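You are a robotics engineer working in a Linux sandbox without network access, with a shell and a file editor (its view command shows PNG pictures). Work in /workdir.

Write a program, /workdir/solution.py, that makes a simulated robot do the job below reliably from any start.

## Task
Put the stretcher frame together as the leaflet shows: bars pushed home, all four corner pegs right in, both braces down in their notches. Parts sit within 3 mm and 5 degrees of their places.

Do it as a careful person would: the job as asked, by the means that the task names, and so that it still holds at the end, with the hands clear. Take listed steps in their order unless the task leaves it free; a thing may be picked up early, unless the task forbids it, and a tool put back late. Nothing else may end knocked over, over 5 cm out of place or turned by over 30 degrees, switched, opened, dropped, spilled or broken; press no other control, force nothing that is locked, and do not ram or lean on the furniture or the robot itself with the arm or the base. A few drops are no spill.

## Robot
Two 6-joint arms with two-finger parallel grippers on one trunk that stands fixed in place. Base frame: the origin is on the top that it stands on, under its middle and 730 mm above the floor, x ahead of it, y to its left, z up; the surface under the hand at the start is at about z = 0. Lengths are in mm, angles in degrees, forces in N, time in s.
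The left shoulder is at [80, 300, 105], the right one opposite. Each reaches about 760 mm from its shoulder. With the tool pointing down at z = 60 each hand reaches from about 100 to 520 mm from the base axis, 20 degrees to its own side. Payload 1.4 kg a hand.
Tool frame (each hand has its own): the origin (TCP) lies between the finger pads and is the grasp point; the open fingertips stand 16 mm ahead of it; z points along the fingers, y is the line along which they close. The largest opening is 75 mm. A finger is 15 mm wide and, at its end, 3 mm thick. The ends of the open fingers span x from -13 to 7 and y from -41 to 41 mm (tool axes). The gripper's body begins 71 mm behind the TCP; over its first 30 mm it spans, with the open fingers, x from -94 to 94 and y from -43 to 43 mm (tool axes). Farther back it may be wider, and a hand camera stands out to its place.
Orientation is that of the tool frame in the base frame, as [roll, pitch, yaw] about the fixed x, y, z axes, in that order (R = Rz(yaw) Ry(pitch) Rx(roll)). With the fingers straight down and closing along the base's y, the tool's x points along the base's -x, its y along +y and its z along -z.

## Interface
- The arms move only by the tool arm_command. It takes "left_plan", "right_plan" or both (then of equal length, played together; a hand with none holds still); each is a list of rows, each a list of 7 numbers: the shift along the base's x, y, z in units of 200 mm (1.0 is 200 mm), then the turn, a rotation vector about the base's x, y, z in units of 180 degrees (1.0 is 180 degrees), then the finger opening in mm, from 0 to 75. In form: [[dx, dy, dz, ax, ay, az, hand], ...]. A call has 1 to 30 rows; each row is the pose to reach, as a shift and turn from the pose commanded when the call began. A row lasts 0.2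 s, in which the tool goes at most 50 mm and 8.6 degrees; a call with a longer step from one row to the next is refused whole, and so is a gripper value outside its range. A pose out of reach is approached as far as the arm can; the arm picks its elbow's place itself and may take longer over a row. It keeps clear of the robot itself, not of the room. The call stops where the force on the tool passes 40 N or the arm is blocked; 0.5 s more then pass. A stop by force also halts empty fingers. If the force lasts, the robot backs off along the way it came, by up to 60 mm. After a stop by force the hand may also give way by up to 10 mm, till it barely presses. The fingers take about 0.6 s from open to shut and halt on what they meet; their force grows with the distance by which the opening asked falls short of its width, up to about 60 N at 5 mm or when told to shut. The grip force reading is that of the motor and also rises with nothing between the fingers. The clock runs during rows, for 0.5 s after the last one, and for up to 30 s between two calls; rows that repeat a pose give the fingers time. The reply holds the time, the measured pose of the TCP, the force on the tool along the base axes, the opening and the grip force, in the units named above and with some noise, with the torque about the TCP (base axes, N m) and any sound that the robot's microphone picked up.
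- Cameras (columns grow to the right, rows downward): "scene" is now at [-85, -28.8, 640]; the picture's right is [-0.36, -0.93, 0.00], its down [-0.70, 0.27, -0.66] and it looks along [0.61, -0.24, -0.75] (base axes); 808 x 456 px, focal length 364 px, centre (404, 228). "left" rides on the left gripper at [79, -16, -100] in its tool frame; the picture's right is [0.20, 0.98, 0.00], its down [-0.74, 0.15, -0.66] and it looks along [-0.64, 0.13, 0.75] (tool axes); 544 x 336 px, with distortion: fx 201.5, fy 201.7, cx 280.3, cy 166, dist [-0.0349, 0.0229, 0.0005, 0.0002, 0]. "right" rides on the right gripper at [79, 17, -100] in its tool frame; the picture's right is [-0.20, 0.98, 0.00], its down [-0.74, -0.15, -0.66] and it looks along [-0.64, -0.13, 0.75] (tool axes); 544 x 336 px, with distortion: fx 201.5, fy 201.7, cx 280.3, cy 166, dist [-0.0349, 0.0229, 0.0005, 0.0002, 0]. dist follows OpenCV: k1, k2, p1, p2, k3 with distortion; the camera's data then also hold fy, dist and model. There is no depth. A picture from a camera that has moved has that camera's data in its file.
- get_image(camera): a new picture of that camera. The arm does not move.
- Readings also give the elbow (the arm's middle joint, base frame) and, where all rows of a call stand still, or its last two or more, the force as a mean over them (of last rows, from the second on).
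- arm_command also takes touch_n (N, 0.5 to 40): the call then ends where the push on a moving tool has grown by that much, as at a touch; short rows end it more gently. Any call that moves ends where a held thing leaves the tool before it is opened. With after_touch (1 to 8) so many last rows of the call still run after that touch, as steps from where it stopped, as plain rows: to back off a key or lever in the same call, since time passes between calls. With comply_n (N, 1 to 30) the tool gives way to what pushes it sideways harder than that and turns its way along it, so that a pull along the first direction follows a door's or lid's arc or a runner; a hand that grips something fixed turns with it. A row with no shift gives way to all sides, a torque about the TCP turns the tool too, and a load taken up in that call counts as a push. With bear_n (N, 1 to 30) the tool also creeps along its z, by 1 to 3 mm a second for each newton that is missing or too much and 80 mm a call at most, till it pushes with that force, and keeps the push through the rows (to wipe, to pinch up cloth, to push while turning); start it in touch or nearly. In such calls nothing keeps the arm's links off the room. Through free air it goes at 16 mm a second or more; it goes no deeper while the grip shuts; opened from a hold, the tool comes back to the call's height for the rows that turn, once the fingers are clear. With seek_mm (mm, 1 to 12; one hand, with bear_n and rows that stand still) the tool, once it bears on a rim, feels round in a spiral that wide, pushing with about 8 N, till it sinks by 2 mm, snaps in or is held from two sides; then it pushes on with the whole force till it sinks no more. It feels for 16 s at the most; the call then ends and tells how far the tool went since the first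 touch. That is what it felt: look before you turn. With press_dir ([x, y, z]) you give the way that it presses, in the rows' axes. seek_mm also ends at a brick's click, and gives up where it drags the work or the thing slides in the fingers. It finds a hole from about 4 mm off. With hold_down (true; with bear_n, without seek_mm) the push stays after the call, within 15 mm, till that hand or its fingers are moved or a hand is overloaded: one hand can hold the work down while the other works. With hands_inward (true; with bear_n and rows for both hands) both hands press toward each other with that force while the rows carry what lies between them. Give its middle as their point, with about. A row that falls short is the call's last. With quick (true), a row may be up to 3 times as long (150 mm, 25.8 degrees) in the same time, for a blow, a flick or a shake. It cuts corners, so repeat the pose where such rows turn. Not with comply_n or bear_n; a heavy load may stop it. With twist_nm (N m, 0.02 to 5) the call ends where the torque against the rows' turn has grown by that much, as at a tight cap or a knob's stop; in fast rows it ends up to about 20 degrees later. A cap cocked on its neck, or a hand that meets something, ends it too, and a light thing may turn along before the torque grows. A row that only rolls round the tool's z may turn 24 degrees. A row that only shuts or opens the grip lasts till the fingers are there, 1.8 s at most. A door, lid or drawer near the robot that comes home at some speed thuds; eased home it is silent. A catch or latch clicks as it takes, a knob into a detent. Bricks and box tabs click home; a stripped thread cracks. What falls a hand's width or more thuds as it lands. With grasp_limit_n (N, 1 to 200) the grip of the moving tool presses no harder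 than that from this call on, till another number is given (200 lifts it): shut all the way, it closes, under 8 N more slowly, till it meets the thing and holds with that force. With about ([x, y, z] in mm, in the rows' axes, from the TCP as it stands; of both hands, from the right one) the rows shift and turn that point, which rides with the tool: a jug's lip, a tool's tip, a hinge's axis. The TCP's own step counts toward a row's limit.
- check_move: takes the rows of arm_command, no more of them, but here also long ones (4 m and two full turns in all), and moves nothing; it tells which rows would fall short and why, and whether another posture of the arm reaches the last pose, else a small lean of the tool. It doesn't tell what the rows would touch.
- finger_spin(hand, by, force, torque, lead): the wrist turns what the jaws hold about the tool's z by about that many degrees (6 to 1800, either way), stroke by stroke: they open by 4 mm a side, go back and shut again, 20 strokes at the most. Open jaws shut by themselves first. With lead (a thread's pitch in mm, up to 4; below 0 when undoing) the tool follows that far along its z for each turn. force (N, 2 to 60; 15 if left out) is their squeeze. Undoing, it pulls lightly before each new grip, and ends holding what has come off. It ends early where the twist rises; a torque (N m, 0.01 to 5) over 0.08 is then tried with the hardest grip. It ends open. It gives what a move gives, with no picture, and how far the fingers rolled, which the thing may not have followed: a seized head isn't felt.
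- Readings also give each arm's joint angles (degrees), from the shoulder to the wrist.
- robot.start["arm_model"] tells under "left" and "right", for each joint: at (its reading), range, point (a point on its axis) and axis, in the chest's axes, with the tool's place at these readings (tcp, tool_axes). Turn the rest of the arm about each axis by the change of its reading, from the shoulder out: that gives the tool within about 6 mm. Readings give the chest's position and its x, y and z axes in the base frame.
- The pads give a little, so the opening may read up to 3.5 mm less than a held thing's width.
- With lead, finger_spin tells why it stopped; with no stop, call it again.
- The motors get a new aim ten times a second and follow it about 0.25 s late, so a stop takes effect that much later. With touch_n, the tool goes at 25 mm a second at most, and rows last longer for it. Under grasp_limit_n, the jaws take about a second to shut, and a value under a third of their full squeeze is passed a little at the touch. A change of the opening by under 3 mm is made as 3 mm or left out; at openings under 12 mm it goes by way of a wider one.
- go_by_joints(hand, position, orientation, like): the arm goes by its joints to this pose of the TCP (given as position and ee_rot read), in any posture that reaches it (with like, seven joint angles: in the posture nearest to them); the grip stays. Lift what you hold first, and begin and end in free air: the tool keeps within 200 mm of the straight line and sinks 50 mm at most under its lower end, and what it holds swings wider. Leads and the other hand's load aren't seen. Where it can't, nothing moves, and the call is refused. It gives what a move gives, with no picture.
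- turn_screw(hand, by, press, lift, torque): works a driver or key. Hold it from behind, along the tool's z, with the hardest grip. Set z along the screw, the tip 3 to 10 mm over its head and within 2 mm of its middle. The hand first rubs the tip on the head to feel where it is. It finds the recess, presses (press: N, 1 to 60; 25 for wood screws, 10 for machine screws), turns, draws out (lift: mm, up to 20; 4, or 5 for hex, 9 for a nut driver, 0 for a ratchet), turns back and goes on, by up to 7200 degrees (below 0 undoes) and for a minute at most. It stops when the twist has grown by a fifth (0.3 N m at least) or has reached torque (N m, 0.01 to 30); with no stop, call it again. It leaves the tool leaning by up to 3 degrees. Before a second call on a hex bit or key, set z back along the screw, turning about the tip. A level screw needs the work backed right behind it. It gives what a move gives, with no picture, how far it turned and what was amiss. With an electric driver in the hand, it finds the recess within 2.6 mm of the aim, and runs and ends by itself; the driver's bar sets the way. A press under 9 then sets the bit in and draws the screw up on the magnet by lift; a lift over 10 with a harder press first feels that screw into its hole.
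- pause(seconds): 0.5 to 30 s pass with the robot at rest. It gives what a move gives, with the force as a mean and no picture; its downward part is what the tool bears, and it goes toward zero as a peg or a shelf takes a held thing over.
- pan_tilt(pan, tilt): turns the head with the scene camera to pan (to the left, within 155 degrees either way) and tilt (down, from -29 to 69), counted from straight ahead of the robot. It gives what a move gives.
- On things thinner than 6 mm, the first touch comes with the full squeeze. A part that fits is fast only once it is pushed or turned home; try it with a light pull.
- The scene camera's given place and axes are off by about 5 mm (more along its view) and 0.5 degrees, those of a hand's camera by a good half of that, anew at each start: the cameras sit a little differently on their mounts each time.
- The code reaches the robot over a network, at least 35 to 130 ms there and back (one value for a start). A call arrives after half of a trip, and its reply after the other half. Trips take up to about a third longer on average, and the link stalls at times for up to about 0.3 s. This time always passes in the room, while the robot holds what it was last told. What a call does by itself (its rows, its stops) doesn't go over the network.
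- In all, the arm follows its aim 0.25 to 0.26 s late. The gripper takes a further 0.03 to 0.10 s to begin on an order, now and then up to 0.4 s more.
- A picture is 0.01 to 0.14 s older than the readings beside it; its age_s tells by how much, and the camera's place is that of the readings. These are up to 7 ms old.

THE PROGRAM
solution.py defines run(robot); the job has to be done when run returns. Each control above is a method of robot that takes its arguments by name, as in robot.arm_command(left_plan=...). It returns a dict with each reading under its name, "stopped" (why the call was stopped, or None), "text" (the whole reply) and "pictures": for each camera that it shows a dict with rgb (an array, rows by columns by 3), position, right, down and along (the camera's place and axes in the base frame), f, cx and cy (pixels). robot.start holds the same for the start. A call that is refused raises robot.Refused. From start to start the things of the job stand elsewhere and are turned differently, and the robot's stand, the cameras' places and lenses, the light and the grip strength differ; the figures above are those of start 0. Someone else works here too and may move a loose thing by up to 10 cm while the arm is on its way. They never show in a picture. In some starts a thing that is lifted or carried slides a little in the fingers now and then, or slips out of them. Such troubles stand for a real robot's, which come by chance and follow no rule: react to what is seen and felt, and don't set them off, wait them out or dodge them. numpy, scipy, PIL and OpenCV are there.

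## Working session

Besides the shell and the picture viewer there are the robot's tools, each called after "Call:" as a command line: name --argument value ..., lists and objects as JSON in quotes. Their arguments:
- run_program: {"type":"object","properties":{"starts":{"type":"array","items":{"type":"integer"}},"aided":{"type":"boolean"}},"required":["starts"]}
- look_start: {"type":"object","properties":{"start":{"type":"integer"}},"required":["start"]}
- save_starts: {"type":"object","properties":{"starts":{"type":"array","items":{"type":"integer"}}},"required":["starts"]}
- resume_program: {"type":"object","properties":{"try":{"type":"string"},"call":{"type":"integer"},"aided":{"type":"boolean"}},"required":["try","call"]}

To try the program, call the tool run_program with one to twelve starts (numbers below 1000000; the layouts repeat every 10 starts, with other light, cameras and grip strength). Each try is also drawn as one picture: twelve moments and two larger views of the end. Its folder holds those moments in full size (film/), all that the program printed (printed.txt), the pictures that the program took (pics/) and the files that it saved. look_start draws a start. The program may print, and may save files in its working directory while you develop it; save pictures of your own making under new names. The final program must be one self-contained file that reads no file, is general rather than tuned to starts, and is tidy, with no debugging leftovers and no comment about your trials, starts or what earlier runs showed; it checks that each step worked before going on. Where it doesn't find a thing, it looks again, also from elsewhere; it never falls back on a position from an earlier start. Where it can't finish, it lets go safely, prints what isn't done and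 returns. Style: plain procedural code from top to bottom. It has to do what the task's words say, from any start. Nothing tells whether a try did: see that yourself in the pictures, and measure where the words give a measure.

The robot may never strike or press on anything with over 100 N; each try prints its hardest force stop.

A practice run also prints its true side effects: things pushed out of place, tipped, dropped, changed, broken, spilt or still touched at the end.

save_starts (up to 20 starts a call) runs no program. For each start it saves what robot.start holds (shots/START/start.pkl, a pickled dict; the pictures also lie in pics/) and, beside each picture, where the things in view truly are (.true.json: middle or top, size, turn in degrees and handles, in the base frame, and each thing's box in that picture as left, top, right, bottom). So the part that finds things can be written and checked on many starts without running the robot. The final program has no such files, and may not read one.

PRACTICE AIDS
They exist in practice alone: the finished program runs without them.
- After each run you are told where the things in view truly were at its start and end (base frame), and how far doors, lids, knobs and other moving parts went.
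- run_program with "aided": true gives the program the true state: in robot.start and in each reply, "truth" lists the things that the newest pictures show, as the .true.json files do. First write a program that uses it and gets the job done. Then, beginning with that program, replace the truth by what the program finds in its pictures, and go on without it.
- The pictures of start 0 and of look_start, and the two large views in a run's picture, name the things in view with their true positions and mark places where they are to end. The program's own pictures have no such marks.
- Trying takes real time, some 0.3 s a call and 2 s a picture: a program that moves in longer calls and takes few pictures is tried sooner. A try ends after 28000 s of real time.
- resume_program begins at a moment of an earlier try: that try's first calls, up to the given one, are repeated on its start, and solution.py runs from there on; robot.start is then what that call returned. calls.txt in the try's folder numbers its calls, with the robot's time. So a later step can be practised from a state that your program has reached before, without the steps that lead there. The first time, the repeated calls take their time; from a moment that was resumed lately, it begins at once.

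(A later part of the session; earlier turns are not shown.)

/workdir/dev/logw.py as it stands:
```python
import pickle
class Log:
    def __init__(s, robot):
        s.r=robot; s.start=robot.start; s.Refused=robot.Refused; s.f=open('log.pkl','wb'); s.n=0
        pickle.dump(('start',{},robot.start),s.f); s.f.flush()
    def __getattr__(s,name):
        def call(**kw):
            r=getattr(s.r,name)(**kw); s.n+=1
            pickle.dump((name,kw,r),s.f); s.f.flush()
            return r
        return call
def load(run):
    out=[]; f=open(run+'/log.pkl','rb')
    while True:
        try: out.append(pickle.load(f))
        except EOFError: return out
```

```bash
cd /workdir; cat src/70_job.py
```

```text
# ---------------------------------------------------------------- the frame as it stands
# The frame's axes are those of the first long bar: x along it, y toward the second one.

PEG_SOCKETS = (-75, -25, 25, 75)
TENON = 36  # how far a bar slides to get home


def bearing_of(arm, place):
    return np.degrees(np.arctan2(*(place - arm.points[0])[1::-1]))


def home_of(work, part):
    return work.first.pose @ part.home


def off_from(part, goal):
    """The part's pose in the goal's frame; it is the same end for end, so the nearer way round is taken."""
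    if part.pose[:3, 0] @ goal[:3, 0] < 0:
        part.pose = part.pose @ HALF_TURN
    return inverse(goal) @ part.pose


def off_home(work, part):
    return off_from(part, home_of(work, part))


def at_home(work, part, mm):
    off = off_home(work, part)
    return not part.lost and not part.held and norm(off[:3, 3]) < mm and norm(rotvec(off[:3, :3])) < 3


def peg_in(work, part, x):
    """The peg that stands in this hole of the part, or None."""
    return next((peg for peg in work.pegs if peg.seat and peg.seat[0] is part and peg.seat[1][0, 3] == x), None)


def pegged(work, bar, side):
    """Whether the corner of this long and this short bar has its peg right in."""
    peg = peg_in(work, bar, side.home[0, 3])
    return peg is not None and peg.seat[1][2, 3] == BAR_TOP


def joined(work, bar):
    return any(bar in corner and pegged(work, *corner) for corner in work.corners) or at_home(work, bar, 5)


def holes_of(work, bar, side):
    """The places of a corner's hole in the long bar and of that in the short bar's tenon, both at the height of the bars' top."""
    return place_of(bar.pose, (side.home[0, 3], 0, BAR_TOP)), place_of(side.pose, (bar.home[1, 3] - SHORT_HOLE, 0, BAR_TOP))


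def joint_gap(work, bar, side):
    """How far the tenon is out of the slot sideways, and how far its shoulder stands off."""
    top, tenon = holes_of(work, bar, side)
    return (tenon - top) @ work.first.pose[:3, :2] * np.sign((side.home[0, 3], SHORT_HOLE - bar.home[1, 3]))


def look_over(work, *needed):
    """Looks at the frame from two places above it."""
    for x in sorted((-50, 50), key=lambda x: norm(place_of(work.first.pose, (x, 0, 0)) - work.arm.read[:3, 3])):
        rise(work)
        work.arm.grip = 12.
        glide(work.arm, work.first.pose @ flat_pose(x, 45, 105, 90) @ pose(rotation=DOWN), 25)
        look(work, work.first, *needed)
    DEBUG_FRAME(work)


# ---------------------------------------------------------------- the bars

def carry(work, part, goal, needed, best=-26):
    """Takes a bar or brace to the pose on the board that `goal` gives."""
    tenons_in = part in work.bars[1:] and not part.held and any(overlap(part, bar) for bar in work.bars[:3] if bar is not part)
    way = take(work, part, goal(), best, 30)
    if tenons_in and part.pose[2, 3] < BOARD_TOP + 3:
        glide(work.arm, pose((TENON + 4) * work.first.pose[:3, 1]) @ true_pose(work.arm), 3, False)
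    set_down(work, lambda: goal() @ way, needed)


def put_aside(work, part):
    """Lays a bar or brace across the board beside the frame, where there is room."""
    spots = [work.board.pose @ flat_pose(s * x, 0, BOARD_TOP, 90) for x in range(220, 411, 10) for s in (-1, 1)]
    others = [other for other in work.parts[1:] if other is not part and not other.lost]
    for margin in (30, 20, 8):
        for spot in sorted(spots, key=lambda spot: norm(spot[:3, 3] - part.pose[:3, 3])):
            if not any(overlap(replace(part, pose=spot), other, margin) for other in others) and plan_carry(work, part, spot, -26, 30):
                return carry(work, part, lambda: spot, [])
    raise Trouble(f"there is no room to put the {part.kind} aside")


def make_room(work, part, *places):
    """Puts aside what lies loose where the part has to go."""
    for other in work.bars + work.braces:
        if other is not part and not joined(work, other) and any(overlap(replace(part, pose=place), other, 20) for place in places):
            if part.held:
                put_aside(work, part)
            put_aside(work, other)


def first_bar_spot(work):
    """Along the board's near edge, near enough for the arm to reach the second long bar's place."""
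    foot = place_of(inverse(work.board.pose), work.arm.points[0])
    return work.board.pose @ flat_pose(0, np.clip(foot[1] - 215, 125, 154), BOARD_TOP, 180)


def first_bar_laid(work):
    off = off_from(work.first, first_bar_spot(work))
    in_place = abs(off[0, 3]) < 25 and abs(off[1, 3]) < 12 and abs(off[2, 3]) < 2 and abs(yaw_of(off)) < 5
    return not work.first.held and (in_place or any(joined(work, side) for side in work.sides))


def lay_first_bar(work):
    make_room(work, work.first, first_bar_spot(work))
    carry(work, work.first, lambda: first_bar_spot(work), [])


def push_side(work, bar, along, way, distance, opening):
    """Pushes a short bar toward the frame's middle (way 1) or away from it (-1)."""
    side = -way * np.sign(bar.home[0, 3])
    square = lambda: pose(place_of(bar.pose, (along, side * BAR_HALF, 0)), home_of(work, bar)[:3, :3] @ turn(Z, side * 90))
    push(work, bar, square, distance, opening)
    unsettle(work.bars + work.braces, 1.5, .7)


def fit_short_bar(work, bar):
    """Lays the bar before its slot and slides it home by its notch; its far end is left a little wide, to meet the second long bar."""
    side = -np.sign(bar.home[0, 3])
    before_slot = lambda: home_of(work, bar) @ flat_pose(TENON + 6, side * 1.8, 0, side * .3)
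    make_room(work, bar, home_of(work, bar), before_slot())
    for _ in range(6):
        off = off_home(work, bar)
        near, far = side * place_of(off, [(-SHORT_HOLE, 0, 0), (SHORT_HOLE, 0, 0)])[:, 1]
        lined_up = -.8 < near < 6 and abs(far - near) < 6 and -2 < off[0, 3] < TENON + 20 and abs(off[2, 3]) < 2
        if bar.held or not lined_up:
            carry(work, bar, before_slot, [work.first], -68)
            continue
        if off[0, 3] > 1.5:
            square = lambda: pose(place_of(bar.pose, (-NOTCH_HALF, 0, 0)), home_of(work, bar)[:3, :3] @ turn(Z, side * .3))
            push(work, bar, square, off[0, 3] + 2, 20, NOTCH_FLOOR + 3, 2.8)
            unsettle([work.first, bar], 1.5, .6)
        elif far < .5:
            push_side(work, bar, 55, -1, 3 - far, 20)
        elif near + far > 5:
            push_side(work, bar, -30 if near > far else 30, 1, (near + far) / 2 - 1, 40)
        else:
            return
        look_over(work, bar)
    raise Trouble("a short bar doesn't go home in the first long bar")


def push_second_bar(work, distance):
    bar = work.second
    square = lambda: pose(place_of(bar.pose, (0, BAR_HALF, 0)), work.first.pose[:3, :3] @ turn(Z, 90))
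    push(work, bar, square, distance)
    unsettle(work.bars + work.braces, 1.5, .5)


def fit_second_bar(work):
    """Lays the bar before both tenons and slides it onto them."""
    bar = work.second
    middle = lambda: np.mean([place_of(inverse(work.first.pose) @ side.pose, (SHORT_HOLE, 0, 0))[0] for side in work.sides])
    before_tenons = lambda: home_of(work, bar) @ pose((middle(), TENON + 5, 0))
    make_room(work, bar, home_of(work, bar), before_tenons())
    for _ in range(5):
        off = off_home(work, bar)
        lined_up = abs(off[0, 3] - middle()) < 4 and abs(yaw_of(off)) < 3 and -3 < off[1, 3] < TENON + 20 and abs(off[2, 3]) < 2
        if bar.held or not lined_up:
            carry(work, bar, before_tenons, work.sides)
        elif off[1, 3] > 2:
            push_second_bar(work, off[1, 3] + 4)
            look_over(work, bar)
        else:
            return
    raise Trouble("the second long bar doesn't go home")


def close_joints(work, most_skew):
    """Pushes the bars together where a joint gapes, and the frame square."""
    for _ in range(5):
        wide, drawn = np.reshape([joint_gap(work, *corner) for corner in work.corners], (2, 2, 2)).T
        skew = off_home(work, work.second)[0, 3]
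        DEBUG_NOTE("gaps", wide.ravel(), drawn.ravel(), round(skew, 1))
        if wide.max() > 1.2:
            near, far = wide[wide.max(1).argmax()]
            push_side(work, work.sides[wide.max(1).argmax()], np.clip(20 * (far - near), -30, 30), 1, max(near, far) + 2.5, 60)
        elif abs(skew) > most_skew:
            push_side(work, work.sides[int(skew > 0)], 58, 1, .8 * abs(skew) + 1, 20)
        elif drawn.max() > 1.2 or drawn.sum(1).max() > 1.5:
            push_second_bar(work, drawn.sum(1).max() + 4)
        else:
            return
        look_over(work)


# ---------------------------------------------------------------- the pegs

def upright(arm, place):
    """The tool's pose that holds the peg in it upright at this place, the hand facing away from the arm's foot."""
    tool = inverse(arm.in_hand)
    return flat_pose(*place, bearing_of(arm, place) - np.degrees(np.arctan2(-tool[0, 1], tool[1, 1]))) @ tool


def take_peg(work, peg, hole):
    arm = work.arm
    for bend in ELBOW_BENDS:
        for tilt in range(15, 39, 4):
            at = lambda place: flat_pose(*place, bearing_of(arm, place)) @ grasp_pose(2, tilt, 2)
            if can_carry(arm, at(peg.pose[:3, 3]), at(hole), 36, bend):
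                DEBUG_NOTE("peg tilt", tilt, bend)
                return pick_up(work, peg, inverse(peg.pose) @ at(peg.pose[:3, 3]))
    raise Trouble("a peg is out of reach")


def stand_peg(work, part, x, aside=lambda: 0):
    """Twists the peg in the hand into a hole of the part; `aside` gives how far the hole's depth lies off its mouth."""
    arm, peg, top = work.arm, work.arm.load, SIZES[part.kind][2]
    mouth = lambda: place_of(part.pose, (x, 0, top))
    aim = lambda mm: upright(arm, mouth() + mm * Z - PEG_TIP)
    tip = lambda: place_of(true_pose(arm) @ arm.in_hand, PEG_TIP) - mouth()
    entered = lambda: norm(tip()[:2]) < 6 and tip()[2] < -3.5
    if norm(tip()[:2]) > 6:
        bring(work, aim, [part])
    for _ in range(6):
        if not entered():
            glide(arm, aim(5), 4)
            look(work, part)
            servo(work, lambda: aim(2.5), [part], (.6, .6, 1.2, 2, 2, 3), place_of(arm.in_hand, PEG_TIP))
            DEBUG_NOTE("hover", tip())
            sink(work, tip()[2] + 4.5)
            DEBUG_STROKE(tip()[2] + 19.3, arm.force)
        proud = work_in(arm, upright(arm, mouth() + aside() / 2), place_of(arm.in_hand, PEG_TIP), 0, 9)
        DEBUG_NOTE("peg")
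        if entered():
            break
    else:
        raise Trouble("a peg doesn't find its hole")
    let_go(work)
    peg.seat = (part, pose((x, 0, top + proud * (proud > 1.8))))
    unsettle(work.bars, 1, .4)
    rise(work)
    look(work, part, peg)


def fit_peg(work, bar, side):
    if not work.arm.load:
        look_over(work)
        close_joints(work, 3)
        spare = [peg for peg in work.pegs if peg.seat and peg.seat[0] is work.holder]
        peg = peg_in(work, bar, side.home[0, 3]) or min(spare, key=lambda peg: norm(peg.pose[:2, 3] - work.arm.points[0, :2]), default=None)
        if peg is None:
            raise Trouble("no peg is left in the holder")
        take_peg(work, peg, holes_of(work, bar, side)[0])
    stand_peg(work, bar, side.home[0, 3], lambda: np.diff(holes_of(work, bar, side), axis=0)[0])


# ---------------------------------------------------------------- the braces

def brace_goal(work, brace):
    """Where a brace has to go: on the line between its two notches, with its lap where the other brace crosses."""
    short = brace.kind == "short brace"
    a, b = (bar.pose[:3, 3] for bar in ((work.first, work.second) if short else work.sides))
    line = flat_pose(*(a + b)[:2] / 2, BOARD_TOP + BRACE_SEAT, np.degrees(np.arctan2(b[1] - a[1], b[0] - a[0])))
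    crossing = place_of(inverse(line), [part.pose[:3, 3] for part in (work.sides if short else work.braces[:1])]).mean(0)
    return line @ pose((crossing[0], 0 if short else np.clip(crossing[1] / 2, -.5, .5), 0))


def lay_brace(work, brace):
    """Sways a brace down into its notches; the short one is then shifted along till its lap lies in line with the short bars' notches."""
    arm, in_notches = work.arm, at_home(work, brace, 6)
    way = take(work, brace, brace_goal(work, brace), -45, 40)
    aim = lambda mm: lifted(brace_goal(work, brace) @ way, mm) @ inverse(arm.in_hand)
    if not in_notches:
        bring(work, aim, [])
    for attempt in range(4):
        if attempt or not in_notches:
            glide(arm, aim(15), 4)
            look(work)
            servo(work, lambda: aim(13), [], (.6, .6, 1, .6, .5, .25), arm.in_hand[:3, 3])
            DEBUG_NOTE("hover", (place_of(inverse(brace_goal(work, brace) @ way) @ brace.pose, [(-110, 0, 0), (110, 0, 0)]) - [(-110, 0, 0), (110, 0, 0)]).ravel())
        high = work_in(arm, aim(0), arm.in_hand[:3, 3], .8, .45)
        unsettle(work.bars, 1, .4)
        DEBUG_NOTE(brace.kind)
        if high < 1.8:
            break
    else:
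        raise Trouble(f"the {brace.kind} doesn't go down")
    if brace.kind == "short brace":
        look(work)
        servo(work, lambda: aim(1.5), [], (.35, 1.5, 1.5, 1, .6, .6), arm.in_hand[:3, 3])
        DEBUG_NOTE("along", off_from(replace(brace), brace_goal(work, brace))[:3, 3])
    let_go(work)
    lay_flat(brace, BOARD_TOP + BRACE_SEAT)
    look_over(work, brace)


def fit_brace(work, brace):
    if not brace.held:
        look_over(work)
        close_joints(work, 1.3)
    for _ in range(3):
        lay_brace(work, brace)
        DEBUG_NOTE("left at", off_from(brace, brace_goal(work, brace))[:3, 3])
        if brace.kind == "long brace" or abs(off_from(brace, brace_goal(work, brace))[0, 3]) < .7:
            return


def true_up(work):
    look_over(work)
    close_joints(work, 1.3)
```

```bash
cd /workdir; cat src/80_run.py dev/dbg.py dev/e4.py mk
```

```text
# ---------------------------------------------------------------- the job

def sight_board(robot, arms):
    for pan in (None, -30., 0., -60., 30., 60.):
        if pan is not None:
            robot.pan_tilt(pan=pan, tilt=48.)
        board = find_board(scene_view(robot, arms))
        if board:
            board.spread = lying(0, 0)
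            return board
    raise Trouble("the work board is nowhere to be seen")


def start_work(robot):
    """Finds the board and the parts, and gives each part its place in the frame."""
    arms = [new_arm(robot, hand) for hand in ("left", "right")]
    board = sight_board(robot, arms)
    arm = min(arms, key=lambda a: norm(a.points[0] - board.pose[:3, 3]))
    arm.mount = fit_mount(robot.start["pictures"][arm.hand], arm.mount, arm.opening)
    work = SimpleNamespace(arm=arm, arms=arms, board=board, parts=[board])
    take_up_aim(arm)
    missing = ["long bar", "long bar", "short bar", "short bar", "long brace", "short brace", "holder"]
    for attempt in range(6):
        for part in find_parts(work, missing, attempt):
            work.parts.append(part)
            missing.remove(part.kind)
        if not missing:
            break
    else:
        raise Trouble(f"the {missing[0]} is nowhere to be seen")
    of_kind = lambda kind: [part for part in work.parts if part.kind == kind]
    work.first, work.second = sorted(of_kind("long bar"), key=lambda bar: norm(bar.pose[:3, 3] - first_bar_spot(work)[:3, 3]))
    work.sides = sorted(of_kind("short bar"), key=lambda bar: -place_of(inverse(board.pose), bar.pose[:3, 3])[0])
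    work.bars, work.braces, work.holder = [work.first, *work.sides, work.second], of_kind("short brace") + of_kind("long brace"), of_kind("holder")[0]
    work.corners = [(bar, side) for bar in (work.first, work.second) for side in work.sides]
    homes = [(0, 0, 0, 0), (-LONG_HOLE, SHORT_HOLE, 0, 90), (LONG_HOLE, SHORT_HOLE, 0, 90), (0, 2 * SHORT_HOLE, 0, 0),
             (0, SHORT_HOLE, BRACE_SEAT, 90), (0, SHORT_HOLE, BRACE_SEAT, 0)]
    for part, home in zip(work.bars + work.braces, homes):
        part.home = flat_pose(*home)
    sockets = [pose((x, 0, HOLDER_TOP)) for x in PEG_SOCKETS]
    work.pegs = [Part("peg", work.holder.pose @ socket, lying(1, 0), seat=(work.holder, socket)) for socket in sockets]
    work.parts += work.pegs
    return work


def get_bearings(work):
    """Sweeps the hand's camera over the board, to learn how far the arm's readings are off."""
    for bearing, reach in ((42, 330), (15, 270), (-15, 270), (-42, 330))[::1 if work.arm.q[0] > 0 else -1]:
        glide(work.arm, post(work, bearing, reach), 30)
        look(work)


def steps_left(work):
    """The leaflet's steps that aren't done, in their order: what is amiss, the parts that the hand may hold for it, and the step."""
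    steps = [] if first_bar_laid(work) else [("the first long bar isn't laid out", [work.first], lay_first_bar)]
    steps += [("a short bar isn't home", [bar], fit_short_bar, bar) for bar in work.sides if not joined(work, bar)]
    if not joined(work, work.second):
        steps.append(("the second long bar isn't home", [work.second], fit_second_bar))
    steps += [("a corner peg isn't in", work.pegs, fit_peg, *corner) for corner in work.corners if not pegged(work, *corner)]
    steps += [(f"the {brace.kind} isn't down", [brace], fit_brace, brace) for brace in work.braces if not at_home(work, brace, 4)]
    if not steps and not all(at_home(work, part, 2.3) for part in work.bars + work.braces):
        steps.append(("the frame isn't square", [], true_up))
    return steps


def empty_hand(work):
    if work.arm.load in work.pegs:
        stand_peg(work, work.holder, next(x for x in PEG_SOCKETS if not peg_in(work, work.holder, x)))
    elif work.arm.load:
        put_aside(work, work.arm.load)


def recover(work):
    """After a mishap: backs off and looks for what has gone astray."""
    rise(work)
    take_up_aim(work.arm)
    find_lost(work)
    if not work.arm.load:
        get_bearings(work)


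def assemble(work, mishaps):
    shaken = False
    for _ in range(40):
        try:
            if shaken:
                recover(work)
            elif not work.arm.learned:
                get_bearings(work)
            shaken = False
            find_lost(work)
            if not (steps := steps_left(work)):
                return
            DEBUG_STEP(work, steps[0][0])
            _, may_hold, step, *parts = steps[0]
            if work.arm.load not in may_hold:
                empty_hand(work)
            step(work, *parts)
        except (Trouble, work.arm.robot.Refused) as trouble:
            print("Trouble:", trouble)
            shaken, mishaps = True, mishaps - 1
            if mishaps < 0:
                return


def stand_back(work):
    """Leaves the hand empty and high above the board's side."""
    arm = work.arm
    for last_resort in (False, True):
        try:
            if not last_resort:
                empty_hand(work)
            elif arm.load:
                sink(work, place_of(true_pose(arm) @ arm.in_hand, SHAPES[arm.load.kind].edges[:, :3])[:, 2].min() - BOARD_TOP - BAR_TOP)
                let_go(work)
            rise(work)
            glide(arm, post(work, -42, height=150), 25)
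            return
        except (Trouble, arm.robot.Refused) as trouble:
            print("Trouble:", trouble)


def run(robot):
    try:
        work = start_work(robot)
    except (Trouble, robot.Refused) as trouble:
        print(f"Nothing is done: {trouble}.")
        return
    assemble(work, mishaps=12)
    stand_back(work)
    left = [amiss for amiss, *_ in steps_left(work)]
    print(f"Not done: {'; '.join(left)}." if left else "The frame is together.")


import pickle, os, copy
np.set_printoptions(precision=1,suppress=True,linewidth=220)
class Log:
    def __init__(s, robot):
        s.r=robot; s.start=robot.start; s.Refused=robot.Refused; s.f=open('log.pkl','wb'); Log.n=0
        pickle.dump(('start',{},robot.start),s.f); s.f.flush()
    def __getattr__(s,name):
        def call(**kw):
            r=getattr(s.r,name)(**kw); Log.n+=1
            pickle.dump((name,kw,{k:v for k,v in r.items() if k!='pictures' or kw.get('camera')=='scene'}),s.f); s.f.flush()
            return r
        return call
def overlay(view,s=2):
    im=cv2.resize(view.rgb.astype(np.uint8)[:,:,::-1],None,fx=s,fy=s,interpolation=cv2.INTER_CUBIC)
    if hasattr(view,'debug'):
        samples,offsets,match,motion,step,good=view.debug
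        px=samples.pixels+samples.normals*(motion@step)[:,None]
        for p,g,w in zip(px,good,samples.weight):
            cv2.circle(im,tuple(np.round(((p+.5)*s-.5)*8).astype(int)),7,((0,200,0) if w>.5 else (200,200,0)) if g else (0,0,255),-1,cv2.LINE_AA,3)
    return im
def NAME(work,p):
    if not hasattr(work,'pegs'): return p.kind
    for n,q in zip(['A','S0','S1','B','sb','lb','h','p0','p1','p2','p3','bd'],work.bars+work.braces+[work.holder]+work.pegs+[work.board]):
        if q is p: return n
    return p.kind
def DEBUG(work,view,parts,d,picture=None):
    arm=work.arm
    if picture is not None:
        with open('looks.pkl','ab') as f: pickle.dump((Log.n,{**picture,'rgb':cv2.imencode('.jpg',picture['rgb'],[1,97])[1]},view.camera,[{**vars(p),'seat':None,'name':NAME(work,p)} for p in parts],arm.mount,arm.opening,d,error_spread(arm)),f)
    os.makedirs('ov',exist_ok=True)
    cv2.imwrite(f'ov/{Log.n:04d}.jpg',overlay(view),[1,85])
    with open('looks.txt','a') as f: print(f'  [{Log.n}] look',d,' '.join(f'{NAME(work,p)}:{p.seen:.0f}/{p.share:.1f}' for p in parts if p.seen>12),file=f)
def xyy(T): return np.r_[T[:2,3],yaw_of(T)]
def DEBUG_FRAME(work):
    print('frame A',xyy(work.first.pose),*[f'{NAME(work,p)} {xyy(o).round(2).tolist()}' for p in work.bars[1:]+work.braces for o in [off_home(work,p)] if norm(o[:3,3])<70])
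_print=print; LOUD=False
def print(*a,**k):
    if 'file' in k: return _print(*a,**k)
    if str(a[0]).startswith(('Trouble','Not','The frame','found')) or LOUD: _print(f'[{Log.n}]',*a)
    with open('looks.txt','a') as f: _print(f'[{Log.n}]',*a,file=f)
def SAVE(work,name):
    robots=[a.robot for a in work.arms]
    for a in work.arms: a.robot=None
    ids={id(p):i for i,p in enumerate(work.parts)}
    class P(pickle.Pickler):
        def persistent_id(s,o): return ids.get(id(o))
    with open(f'ck_{name}.pkl','wb') as f:
        pickle.dump(len(ids),f); P(f).dump((Log.n,work,[vars(p) for p in work.parts]))
    for a,r in zip(work.arms,robots): a.robot=r
def LOAD(robot,path):
    f=open(path,'rb'); parts=[Part(None,None,None) for _ in range(pickle.load(f))]
    class U(pickle.Unpickler):
        def persistent_load(s,i): return parts[i]
    Log.n,work,fields=U(f).load()
    for p,v in zip(parts,fields): vars(p).update(v)
    for a in work.arms: a.robot=robot
    return work
def DEBUG_TRIM(arm,step,way,aim):
    with open('trims.pkl','ab') as f: pickle.dump((Log.n,arm.q,arm.aim,arm.way,arm.taken_up,arm.lag.copy(),step,aim),f)
STROKES=[]
def DEBUG_STROKE(h,f): STROKES.append(f'{h:.1f}({f[2]:.0f})')
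def DEBUG_NOTE(*a):
    print(*a,*STROKES); STROKES.clear()
def DEBUG_STEP(work,name):
    with open('looks.txt','a') as f: _print(f'[{Log.n}] STEP',name,file=f)
    SAVE(work,str(Log.n))

_run=run
def run(robot):
    robot=Log(robot); _run(robot); robot.get_image(camera='scene')
#!/bin/bash
cd /workdir; cat src/[0-9]*.py dev/dbg.py dev/$1.py > solution.py; python3 -m py_compile solution.py; rm -rf __pycache__
```

```bash
cd /workdir; ls runs/ | tail -20; ls runs/019_start31; grep -v ' look ' runs/019_start31/looks.txt | cut -c1-230 | head -120
```

```text
010_start0
011_start1
012_start1
013_start1
014_start0
015_start21
015_start22
015_start23
015_start25
015_start26
015_start28
016_start22
017_start22
018_start0
019_start30
019_start31
019_start32
019_start33
019_start35
019_start37
calls.txt
ck_1122.pkl
ck_116.pkl
ck_1210.pkl
ck_1296.pkl
ck_14.pkl
ck_1530.pkl
ck_1650.pkl
ck_1732.pkl
ck_176.pkl
ck_1817.pkl
ck_1897.pkl
ck_1970.pkl
ck_2050.pkl
ck_292.pkl
ck_331.pkl
ck_391.pkl
ck_430.pkl
ck_507.pkl
ck_71.pkl
ck_761.pkl
ck_832.pkl
ck_900.pkl
ck_927.pkl
film
film.png
log.pkl
looks.pkl
looks.txt
ov
pics
printed.txt
solution.py
[14] STEP a short bar isn't home
[71] frame A [ 256.7 -318.7  -91. ] S0 [0.38, 2.11, -0.18]
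[71] STEP a short bar isn't home
[116] frame A [ 256.7 -318.4  -91.1] S0 [0.03, 1.85, -0.03] S1 [-0.19, -2.1, 0.32]
[116] STEP the second long bar isn't home
[176] frame A [ 256.9 -318.5  -91.1] S0 [-0.05, 2.09, -0.13] S1 [-0.24, -1.88, 0.41] B [-0.23, -0.17, 0.04]
[176] STEP a corner peg isn't in
[180] frame A [ 256.9 -318.4  -91.1] S0 [-0.22, 1.98, -0.08] S1 [-0.35, -1.96, 0.42] B [-0.17, -0.21, 0.05]
[180] gaps [2.1 1.7 2.8 1.4] [-0.  -0.1 -0.2  0.3] -0.2
[218] frame A [ 256.7 -317.1  -91.1] S0 [-0.19, 0.55, 0.03] S1 [0.03, -0.51, -0.23] B [0.93, -0.04, 0.04]
[218] gaps [0.4 1.5 0.2 0.1] [-0.1  0.   0.1  0. ] 0.9
[233] frame A [ 256.8 -317.6  -91.1] S0 [0.15, 0.71, -0.05] S1 [-0.3, -0.41, -0.26] B [0.9, -0.15, -0.07]
[233] gaps [0.8 1.5 0.1 0.1] [ 0.2 -0.1 -0.2 -0. ] 0.9
[253] frame A [ 256.7 -318.4  -91.2] S0 [0.05, 0.29, -0.04] S1 [-0.0, 0.06, 0.0] B [-0.05, -0.01, 0.0]
[253] gaps [0.3 0.2 0.1 0.1] [ 0.2 -0.1  0.1 -0. ] -0.0
[253] peg tilt 15 48
[285] hover [0.3 0.3 3. ]
[288] peg 13.4(4) 6.0(-2) -1.1(-0)
[292] STEP a corner peg isn't in
[296] frame A [ 256.5 -318.5  -91. ] S0 [0.19, 0.44, -0.03] S1 [-0.16, 0.03, 0.03] B [-0.16, 0.37, -0.2]
[296] gaps [0.4 0.2 0.1 0.2] [ 0.3  0.5 -0.1  0. ] -0.2
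[296] peg tilt 15 48
[324] hover [0.5 0.3 2.2]
[327] peg 13.0(2) 5.5(-3) -0.8(-2)
[331] STEP a corner peg isn't in
[335] frame A [ 256.2 -318.2  -91. ] S0 [0.23, -0.11, -0.06] S1 [-0.05, -0.38, 0.02] B [0.32, 0.66, -0.15]
[335] gaps [-0.1  0.1  0.5  0.1] [ 0.3  0.7 -0.   0.3] 0.3
[335] peg tilt 19 48
[383] hover [ 0.3 -0.5  2.7]
[387] peg 15.7(4) 8.3(-2) 1.5(-3) -1.1(-1)
[391] STEP a corner peg isn't in
[395] frame A [ 256.2 -318.6  -91. ] S0 [0.39, -0.16, -0.25] S1 [-0.38, -0.7, -0.32] B [0.98, 0.33, -0.31]
[395] gaps [0.2 0.3 0.2 0.4] [ 0.5  0.6 -0.3 -0.1] 1.0
[395] peg tilt 27 48
[422] hover [-0.4 -0.1  1.2]
[426] peg 14.4(3) 9.4(-2) 3.4(-1) -1.0(-1)
[430] STEP the short brace isn't down
[434] frame A [ 256.2 -318.3  -91. ] S0 [0.41, -0.46, -0.2] S1 [-0.31, -0.82, -0.16] B [1.18, 0.1, -0.35]
[434] gaps [-0.2  0.3  0.6  0.1] [ 0.6  0.4 -0.2 -0.4] 1.2
[476] hover [ 0.1  0.4 11.6  0.1  0.2 14.4]
[479] short brace 8.6(0) 7.9(4) 7.5(4)
[483] hover [-0.7  0.  13.5 -0.7  0.7 12.4]
[485] short brace 5.5(-0) -0.7(-1)
[500] along [-0.2 -0.1  1.2]
[507] frame A [ 255.9 -318.1  -91.1] S0 [0.4, -0.53, -0.6] S1 [-0.1, -1.68, -0.38] B [2.22, 0.22, -0.3] sb [0.26, -1.29, -0.66]
[507] left at [ 0.  -0.2  0. ]
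[507] STEP the long brace isn't down
[511] frame A [ 255.8 -317.9  -91.1] S0 [0.48, -0.82, -0.61] S1 [0.01, -1.81, -0.41] B [2.45, 0.36, -0.28] sb [0.47, -1.54, -0.65]
[511] gaps [0.3 0.5 1.1 0.1] [ 0.7  0.5  0.2 -0.3] 2.4
[549] frame A [ 255.9 -317.6  -91.2] S0 [0.42, -0.88, -0.62] S1 [0.04, -1.68, -0.46] B [2.59, 0.52, -0.22] sb [0.66, -1.64, -0.61]
[549] gaps [ 0.2  0.6  0.9 -0. ] [ 0.6  0.6  0.2 -0. ] 2.6
[564] frame A [ 256.  -317.6  -91.2] S0 [0.47, -0.92, -0.6] S1 [0.13, -1.42, -0.34] B [2.19, 0.73, -0.19] sb [0.76, -1.57, -0.51]
[564] gaps [ 0.1  0.2  0.9 -0.1] [0.7 0.6 0.3 0.1] 2.2
[603] frame A [ 256.2 -317.4  -91.2] S0 [0.15, -0.97, -0.57] S1 [0.14, -1.32, -0.33] B [2.01, 0.55, -0.09] sb [0.62, -1.52, -0.44]
[603] gaps [ 0.   0.   0.9 -0. ] [0.4 0.6 0.4 0.2] 2.0
[627] frame A [ 256.1 -317.4  -91.2] S0 [0.29, -0.85, -0.48] S1 [0.2, -1.13, -0.35] B [1.88, 0.82, -0.11] sb [0.79, -1.57, -0.47]
[627] gaps [-0.   0.2  0.7 -0. ] [0.5 0.7 0.4 0.3] 1.9
[647] frame A [ 256.1 -317.8  -91.2] S0 [0.36, -0.54, -0.32] S1 [-0.46, -0.48, -0.23] B [1.12, 0.69, -0.22] sb [0.81, -1.31, -0.34]
[695] hover [ 0.8  1.1 12.1  0.8  0.8 10.8]
[698] long brace 4.5(-1) 4.3(4) 4.0(3)
[725] hover [ 0.1  1.  12.   0.1  0.9 10.8]
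[728] long brace 9.0(2) 9.0(5) 8.5(2)
[734] hover [-0.1  1.  12.4 -0.1  0.8 13.4]
[737] long brace 9.9(2) 9.9(4) 9.7(3)
[755] hover [-0.2  0.5 12.6 -0.2  0.6 13.4]
[759] long brace 9.7(-1) 8.8(1) 8.7(2) 8.3(2)
[759] Trouble: the long brace doesn't go down
[761] STEP the long brace isn't down
[782] hover [-0.6  0.4 12.9 -0.6  0.  13.8]
[785] long brace 8.4(-1) 8.1(3) 8.1(2)
[806] hover [ 0.2 -0.3 12.2  0.2 -0.1 13.5]
[809] long brace 9.8(1) 9.7(2) 9.5(2)
[814] hover [-0.2  0.6 13.  -0.2  0.4 13.4]
[817] long brace 8.4(-1) 7.9(3) 8.0(2)
[827] hover [ 0.2 -0.  12.7  0.2  0.1 13.5]
[830] long brace 7.6(-1) 7.1(2) 7.1(3)
[830] Trouble: the long brace doesn't go down
[832] STEP the long brace isn't down
[839] hover [ 0.2 -0.3 12.1  0.2 -0.1 13. ]
[842] long brace 6.9(-1) 6.5(3) 6.5(2)
[868] hover [-0.2 -0.3 12.7 -0.2 -0.1 14.4]
[872] long brace 8.4(-1) 6.3(0) 6.6(2) 6.6(2)
[898] Trouble: the hand doesn't get to where it should
[900] STEP the long brace isn't down
[916] hover [-0.5  0.3 12.5 -0.5 -0.  12.7]
[920] long brace 7.4(-2) 1.8(-1) 1.5(-0) 1.5(1)
[927] frame A [ 259.1 -318.4  -90.3] S0 [0.15, -0.07, -0.18] S1 [-0.71, -0.57, -0.46] B [1.49, 0.06, 0.04] sb [0.2, -1.28, -0.67] lb [-1.36, 4.42, -1.12]
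[927] left at [-2.7  4.4  0. ]
[927] STEP the long brace isn't down
[931] frame A [ 259.3 -318.5  -90.3] S0 [0.27, 0.04, -0.21] S1 [-0.5, -0.7, -0.36] B [1.43, 0.23, 0.05] sb [0.03, -1.04, -0.59] lb [-5.97, 4.59, -1.2]
[931] gaps [ 0.4  1.1  0.2 -0. ] [ 0.4 -0.2 -0.4  0.7] 1.4
[947] frame A [ 259.5 -318.5  -90.4] S0 [0.42, -0.19, -0.19] S1 [-0.04, -0.92, -0.26] B [1.41, 0.74, 0.15] sb [2.3, -1.23, -0.3] lb [-0.97, 3.67, -1.29]
[947] gaps [ 0.1  1.   0.6 -0.1] [ 0.5 -0.1  0.1  1.1] 1.4
[966] frame A [ 259.5 -318.3  -90.4] S0 [0.75, -0.18, -0.25] S1 [0.19, -1.08, -0.29] B [1.56, 1.1, 0.13] sb [2.62, -1.41, -0.35] lb [-0.91, 2.8, -1.1]
[966] gaps [0.2 1.  0.7 0. ] [0.9 0.  0.3 1.1] 1.6
[986] frame A [ 259.7 -318.5  -90.4] S0 [0.9, -0.21, -0.37] S1 [-0.03, -0.7, -0.2] B [1.06, 1.02, 0.14] sb [2.55, -1.11, -0.22] lb [-0.41, 2.04, -0.83]
[986] gaps [0.4 0.2 0.5 0. ] [ 1.  -0.3  0.1  1.3] 1.1
[1018] frame A [ 259.5 -319.1  -90.4] S0 [0.42, -0.24, -0.31] S1 [0.29, -0.34, -0.11] B [1.08, 0.03, 0.16] sb [2.54, -0.61, -0.16] lb [-0.81, 1.74, -0.73]
[1018] gaps [ 0.3  0.4  0.3 -0.5] [ 0.5 -0.7  0.4  0.1] 1.1
[1035] long brace 3.1(2) 3.0(3) 3.0(2)
[1061] hover [ 0.5 -0.6 15.   0.5 -0.2 13.1]
[1064] long brace 9.8(-1) 9.4(2) 9.2(2)
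[1090] hover [ 1.2  0.6 13.7  1.2  0.4 12.8]
[1093] long brace 8.9(-2) 8.6(2) 8.7(2)
[1117] hover [ 0.4 -0.5 13.1  0.4  1.3 13.8]
[1120] long brace 8.5(-1) 8.4(2) 8.5(1)
[1120] Trouble: the long brace doesn't go down
[1122] STEP the long brace isn't down
[1139] hover [ 0.  -0.5 13.3  0.  -0.1 12.9]
[1144] long brace 8.2(-0) 5.5(-1) 2.2(-1) 2.1(1) 2.0(2)
[1164] hover [-0.6  0.2 13.  -0.6  0.7 12.7]
[1169] long brace 10.2(0) 4.2(-1) 1.9(0) 2.1(1) 2.0(0)
[1174] hover [ 0.2 -0.6 12.6  0.2 -0.3 12.7]
[1178] long brace 7.1(-3) 2.6(-2) 2.0(1) 2.1(1)
[1205] hover [ 1.8  0.6 11.3  1.8 -0.4 13.7]
[1208] long brace 7.4(-0) 7.2(3) 7.3(3)
[1208] Trouble: the long brace doesn't go down
[1210] STEP the long brace isn't down
[1220] hover [-0.1 -0.5 11.5 -0.1  0.3 12.5]
[1223] long brace 7.5(-2) 7.6(2) 7.5(3)
```

```bash
cd /workdir; grep -v ' look ' runs/019_start31/looks.txt | cut -c1-200 | sed -n 120,230p; ls runs/019_start31/ov | sed -n 100,220p | tr '\n' ' '; cat dev/mont.py dev/zoom.py dev/dv.py dev/t21.py
```

```text
[1223] long brace 7.5(-2) 7.6(2) 7.5(3)
[1233] hover [ 0.4  0.2 13.5  0.4 -0.1 13.7]
[1236] long brace 7.6(-2) 7.4(2) 7.5(1)
[1262] hover [ 0.5 -0.4 14.7  0.5 -0.1 13.5]
[1267] long brace 10.8(-1) 8.5(0) 7.4(0) 7.4(-1) 7.4(1)
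[1290] hover [ 0.9 -0.1 13.6  0.9 -0.7 12.4]
[1294] long brace 9.4(-1) 7.0(-0) 6.8(2) 6.9(0)
[1294] Trouble: the long brace doesn't go down
[1296] STEP the short brace isn't down
[1326] frame A [ 260.9 -320.8  -90.8] S0 [0.15, 1.96, 0.73] S1 [0.03, 1.21, 0.7] B [-2.29, -0.03, -0.23] sb [3.85, 1.39, 0.72]
[1326] gaps [ 0.6  1.   0.1 -0.1] [ 0.2  0.4  0.1 -0.6] -2.3
[1359] frame A [ 261.1 -320.8  -91. ] S0 [0.73, 1.38, 0.62] S1 [0.69, 1.05, 0.66] B [-2.72, 0.81, -0.26] sb [4.97, 1.36, 0.76]
[1359] gaps [ 0.2 -0.3  0.2  0.6] [ 0.8  0.7  0.8 -0.5] -2.7
[1376] frame A [ 261.2 -321.   -91. ] S0 [0.83, 1.54, 0.67] S1 [0.67, 1.07, 0.67] B [-3.07, 1.07, -0.35] sb [5.15, 1.46, 0.73]
[1376] gaps [ 0.3 -0.5  0.2  0.9] [ 0.9  1.1  0.7 -0.4] -3.1
[1391] frame A [ 261.6 -320.8  -91. ] S0 [0.92, 1.09, 0.33] S1 [0.5, 0.67, 0.4] B [-2.11, 1.0, -0.34] sb [5.2, 1.09, 0.4]
[1391] gaps [ 0.4 -0.6  0.1  0.8] [ 1.   0.9  0.6 -0.2] -2.1
[1411] frame A [ 261.6 -320.5  -91. ] S0 [0.87, 0.39, 0.03] S1 [0.48, 0.13, 0.17] B [-0.97, 1.1, -0.25] sb [5.34, 0.48, 0.08]
[1411] gaps [ 0.2 -0.7  0.2  0.6] [1.  0.9 0.6 0.1] -1.0
[1430] frame A [ 261.5 -320.7  -91. ] S0 [-0.07, 0.2, -0.03] S1 [0.31, 0.23, 0.23] B [-0.56, -0.19, -0.06] sb [5.17, 0.54, 0.17]
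[1440] short brace
[1458] along [-0.7  0.   0. ]
[1465] frame A [ 261.5 -320.6  -91. ] S0 [0.14, 0.33, 0.06] S1 [0.25, 0.03, 0.18] B [-0.16, 0.17, -0.05] sb [-0.67, -0.44, 0.04]
[1465] left at [-0.9 -0.5 -0. ]
[1479] short brace
[1492] along [-1.2  0.  -0.2]
[1499] frame A [ 261.5 -320.6  -91.1] S0 [0.12, 0.33, 0.1] S1 [0.36, -0.04, 0.16] B [0.02, 0.28, -0.02] sb [-0.68, -0.17, -0.01]
[1499] left at [-1.  -0.1 -0. ]
[1509] short brace
[1523] along [-1.3  0.1  0.1]
[1530] frame A [ 261.5 -320.4  -91.1] S0 [0.19, 0.11, -0.03] S1 [0.36, -0.37, 0.13] B [0.47, 0.29, -0.09] sb [-0.59, -0.36, -0.18]
[1530] left at [-1.  -0.1 -0. ]
[1530] STEP the long brace isn't down
[1534] frame A [ 261.5 -320.5  -91.1] S0 [0.11, 0.03, 0.01] S1 [0.36, -0.37, 0.1] B [0.35, 0.26, -0.11] sb [-0.53, -0.1, -0.19]
[1534] gaps [ 0.1  0.4  0.5 -0.2] [ 0.4  0.4  0.6 -0.3] 0.4
[1561] hover [ 0.2 -0.4 13.1  0.2 -0.2 12.9]
[1564] long brace 10.0(-0) 9.9(-0) 9.9(1)
[1590] hover [-0.3 -0.3 13.7 -0.3 -1.6 14.6]
[1593] long brace 10.3(-0) 9.6(1) 9.7(1)
[1617] hover [ 0.4  0.4 12.4  0.3  0.1 14.5]
[1621] long brace 10.2(-2) 8.9(1) 8.8(2) 9.0(0)
[1645] hover [ 1.2 -0.  10.2  1.2  0.4 12.6]
[1648] long brace 8.8(-0) 9.1(2) 9.2(1)
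[1648] Trouble: the long brace doesn't go down
[1650] STEP the long brace isn't down
[1662] hover [ 0.3  0.  12.1  0.3 -0.2 12.5]
[1666] long brace 6.5(-2) 3.7(2) 3.6(2) 3.3(3)
[1671] hover [ 0.5  0.2 12.9  0.5  0.  14.3]
[1674] long brace 9.6(-1) 9.5(0) 9.6(1)
[1696] hover [-0.1 -1.2 13.5 -0.1 -1.1 13.4]
[1699] long brace 10.1(-2) 9.7(1) 9.5(2)
[1725] hover [-0.1  1.4 12.8 -0.1 -0.  13.5]
[1730] long brace 11.0(-1) 10.0(0) 8.5(-1) 8.2(-0) 8.2(0)
[1730] Trouble: the long brace doesn't go down
[1732] STEP the long brace isn't down
[1754] hover [-0.2  0.2 12.3 -0.2 -0.5 13.4]
[1758] long brace 7.6(-3) 3.7(-0) 3.7(1) 3.8(-0)
[1784] hover [-0.   1.2 13.2 -0.   0.3 12.9]
[1789] long brace 8.1(-2) 5.0(-2) 3.8(-1) 3.5(0) 3.5(0)
[1797] hover [ 0.1  0.7 12.8  0.1  0.6 13.4]
[1802] long brace 9.1(-2) 8.2(-0) 3.5(-2) 3.3(-1) 3.3(-1)
[1810] hover [ 0.1  0.  11.9  0.1  0.5 13.5]
[1815] long brace 9.0(-2) 4.4(-3) 3.3(-0) 3.2(0) 3.3(0)
[1815] Trouble: the long brace doesn't go down
[1817] STEP the long brace isn't down
[1827] hover [ 0.6 -0.5 11.9  0.6 -0.  13.4]
[1832] long brace 11.0(-1) 9.9(-1) 8.8(0) 8.4(-0) 8.2(0)
[1856] hover [ 0.5  0.5 11.7  0.5  0.5 13.1]
[1862] long brace 11.1(-1) 10.0(-1) 9.7(-0) 8.5(-1) 8.1(0) 8.0(1)
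[1882] hover [-0.4  0.2 13.2 -0.4 -0.1 13. ]
[1885] long brace 10.3(-1) 9.8(-1) 10.1(0)
[1892] hover [ 0.6 -0.3 11.8  0.6  0.3 13.7]
[1895] long brace 10.5(-1) 10.7(-0) 10.7(0)
[1895] Trouble: the long brace doesn't go down
[1897] STEP the long brace isn't down
[1910] hover [ 0.1 -0.7 13.   0.1 -0.7 12.5]
[1914] long brace 8.8(-2) 4.9(-2) 4.3(-1) 4.2(-0)
[1940] hover [ 0.1  0.3 14.   0.1  0.1 13.3]
[1943] long brace 10.4(-2) 9.9(-2) 9.7(1)
[1953] hover [-0.1 -0.4 13.7 -0.1 -0.5 13.3]
[1956] long brace 11.1(-2) 10.7(-2) 10.5(-0)
[1964] hover [ 0.2 -0.2 12.6  0.2 -0.  13.5]
[1968] long brace 11.3(-2) 10.2(-1) 10.0(-0) 10.0(-1)
[1968] Trouble: the long brace doesn't go down
[1970] STEP the long brace isn't down
[1990] hover [ 1.2  0.4 10.6  1.2  0.1 12.2]
[1992] long brace 11.0(-1) 10.9(-1)
[2015] hover [ 0.6 -0.6 11.5  0.6 -0.9 12.2]
[2018] long brace 10.6(-1) 10.6(-0) 10.7(0)
[2022] hover [-0.5 -0.1 13.2 -0.5 -0.  14.3]
[2028] long brace 9.0(-2) 9.2(1) 6.7(-1) 5.3(-1) 4.7(0) 4.5(-0)
[2045] hover [ 0.6 -1.3 11.8  0.6 -1.1 12.3]
[2048] long brace 10.5(-2) 10.2(-0) 10.1(-1)
[2048] Trouble: the long brace doesn't go down
[2050] STEP the long brace isn't down
[2079] hover [ 0.4 -1.4 13.   0.4 -1.9 11.6]
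[2082] long brace 10.3(-0) 10.4(-1) 10.3(-0)
[2101] hover [-0.2  0.8 12.8 -0.2  0.1 12.2]
[2105] long brace 8.4(-2) 4.7(-2) 4.5(-1) 4.3(1)
[2128] hover [ 0.2 -0.7 13.   0.2 -0.5 13.8]
[2132] long brace 9.4(-2) 5.1(-2) 4.8(-1) 4.6(1)
[2158] hover [-1.1  0.1 16.4 -1.2 -0.2 12.6]
[2162] long brace 9.5(-3) 4.8(-3) 4.7(-0) 4.8(-0)
[2162] Trouble: the long brace doesn't go down
[2200] Not done: the long brace isn't down.
0320.jpg 0322.jpg 0324.jpg 0331.jpg 0333.jpg 0335.jpg 0337.jpg 0341.jpg 0348.jpg 0350.jpg 0357.jpg 0359.jpg 0361.jpg 0363.jpg 0365.jpg 0367.jpg 0373.jpg 0379.jpg 0383.jpg 0391.jpg 0393.jpg 0395.jpg 0397.jpg 0401.jpg 0405.jpg 0407.jpg 0410.jpg 0412.jpg 0414.jpg 0416.jpg 0418.jpg 0422.jpg 0430.jpg 0432.jpg 0434.jpg 0436.jpg 0440.jpg 0442.jpg 0444.jpg 0446.jpg 0448.jpg 0450.jpg 0452.jpg 0458.jpg 0464.jpg 0470.jpg 0476.jpg 0481.jpg 0483.jpg 0486.jpg 0491.jpg 0496.jpg 0500.jpg 0505.jpg 0507.jpg 0509.jpg 0511.jpg 0513.jpg 0515.jpg 0517.jpg 0524.jpg 0530.jpg 0536.jpg 0542.jpg 0547.jpg 0549.jpg 0551.jpg 0553.jpg 0555.jpg 0557.jpg 0562.jpg 0564.jpg 0566.jpg 0569.jpg 0571.jpg 0578.jpg 0584.jpg 0590.jpg 0596.jpg 0601.jpg 0603.jpg 0605.jpg 0607.jpg 0609.jpg 0616.jpg 0620.jpg 0625.jpg 0627.jpg 0629.jpg 0631.jpg 0633.jpg 0640.jpg 0645.jpg 0647.jpg 0649.jpg 0656.jpg 0658.jpg 0663.jpg 0665.jpg 0667.jpg 0669.jpg 0671.jpg 0677.jpg 0683.jpg 0689.jpg 0695.jpg 0700.jpg 0707.jpg 0713.jpg 0719.jpg 0725.jpg 0730.jpg 0734.jpg 0739.jpg 0745.jpg 0751.jpg 0755.jpg 0762.jpg 0765.jpg 0767.jpg 0773.jpg import sys
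from PIL import Image, ImageDraw
import os
out=sys.argv[1]; cols=int(sys.argv[2]); sc=float(sys.argv[3]); fs=sys.argv[4:]
ims=[Image.open(f).convert('RGB') for f in fs]
ims=[im.resize((int(im.width*sc),int(im.height*sc)),Image.LANCZOS) for im in ims]
w=max(i.width for i in ims); h=max(i.height for i in ims)
W=Image.new('RGB',(w*cols,h*((len(ims)+cols-1)//cols)))
for n,im in enumerate(ims):
    ImageDraw.Draw(im).text((3,3),os.path.basename(fs[n]),fill=(255,0,0))
    W.paste(im,((n%cols)*w,(n//cols)*h))
W.save(out)
import sys,pickle,cv2,numpy as np
run=sys.argv[1]; x0,y0,x1,y1,s,cols=map(int,sys.argv[2].split(',')); want=list(map(int,sys.argv[3:]))
f=open(run+'/looks.pkl','rb'); D={}
while True:
    try: r=pickle.load(f); D[r[0]]=r
    except EOFError: break
ims=[]
for n in want:
    im=D[n][1]['rgb'][y0:y1,x0:x1,::-1]; im=(255*(im/255)**.65).astype(np.uint8)
    im=cv2.resize(im,None,fx=s,fy=s,interpolation=cv2.INTER_CUBIC); cv2.putText(im,str(n),(4,18),0,.6,(0,0,255),2); ims.append(im)
while len(ims)%cols: ims.append(ims[0]*0)
cv2.imwrite('/workdir/tmp/m.png',np.vstack([np.hstack(ims[i:i+cols]) for i in range(0,len(ims),cols)]))
import sys,glob,json,pickle
sys.path.insert(0,'/workdir/dev')
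from logw import load
for f in sorted(glob.glob('/workdir/src/[0-9]*.py')): exec(compile(open(f).read(),f,'exec'))
np.set_printoptions(precision=2,suppress=True,linewidth=220)
def truth_parts(things,spread=None):
    P=[]
    for t in things:
        c=t['centre']; n=t['name']; y=t['yaw']; sp=lying(.5,.4) if spread is None else spread.copy()
        k={'long stretcher bar':'long bar','short stretcher bar':'short bar','short cross brace':'short brace','long cross brace':'long brace','corner peg':'peg','peg holder':'holder','work board':'board'}.get(n)
        if k is None: continue
        if k in('short bar','holder'): y+=90
        z={'board':0,'peg':34.5}.get(k,12)
        P.append(Part(k,flat_pose(c[0],c[1],z,y),lying(.001,.001) if k=='board' else sp))
    P.sort(key=lambda p:p.kind!='board')
    return P
def tool(r,h): return pose(r[h+'_position'],Rotation.from_euler('xyz',r[h+'_ee_rot'],degrees=True).as_matrix())
def overlay(view,s=3,extra=None):
    im=cv2.resize(view.rgb.astype(np.uint8)[:,:,::-1],None,fx=s,fy=s,interpolation=cv2.INTER_CUBIC)
    m=cv2.resize(view.hidden,None,fx=s,fy=s,interpolation=cv2.INTER_NEAREST)>0
    im[m]=im[m]//2+np.array([60,0,40],np.uint8)
    if hasattr(view,'debug'):
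        samples,offsets,match,motion,step,good=view.debug
        px=samples.pixels+samples.normals*(motion@step)[:,None]
        for p,g,w in zip(px,good,samples.weight):
            cv2.circle(im,tuple(np.round(((p+.5)*s-.5)*8).astype(int)),8 if s<3 else 11,((0,200,0) if w>.5 else (200,200,0)) if g else (0,0,255),-1,cv2.LINE_AA,3)
    return im
def looks_of(run):
    f=open(run+'/looks.pkl','rb'); D={}
    while True:
        try: r=pickle.load(f)
        except EOFError: break
        if r[1]['rgb'].ndim<3: r[1]['rgb']=cv2.imdecode(r[1]['rgb'],1)
        D[r[0]]=r
    return D
exec(open('/workdir/dev/dv.py').read())
def restore(r):
    return {d['name']:Part(**{k:v for k,v in d.items() if k!='name'}) for d in r[3]}
run=sys.argv[1]; D=looks_of(run)
for n in map(int,sys.argv[2:]):
    r=D[n]
    for mode in ('asis','flat','free','free5'):
        P=restore(r); b=P['sb']; A,B=P['A'],P['B']
        view=make_view(r[1],r[2]); hide_gripper(view,r[4],r[5]); tool=r[2]@inverse(r[4])
        if mode!='asis':
            b.held=False; b.pose=flat_pose(*b.pose[:2,3],22+5*(mode=='free5'),yaw_of(b.pose))
            b.spread=lying(2,.5) if mode=='flat' else spread_about(b.pose,spread_of(2,.7,4,4,1.5,.5),b)
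        else: b.spread=spread_of(.01,.01,.01,.01,.01,.01)
        fit(view,list(P.values()),spread_of(1,1,1,.3,.3,.3),tool[:3,3],mode!='asis')
        mid=flat_pose(*(A.pose[:2,3]+B.pose[:2,3])/2,22,yaw_of(b.pose))
        e=place_of(inverse(mid)@b.pose,[(-110,0,0),(110,0,0)])-[(-110,0,0),(110,0,0)]
        print(n,mode,e.ravel(),'roll %.1f'%rotvec(inverse(mid)[:3,:3]@b.pose[:3,:3])[0],'seen %.0f share %.2f'%(b.seen,b.share),'sd',np.sqrt(np.diag(b.spread)))
        cv2.imwrite(f'/workdir/tmp/o_{n}_{mode}.png',overlay(view,2))
```

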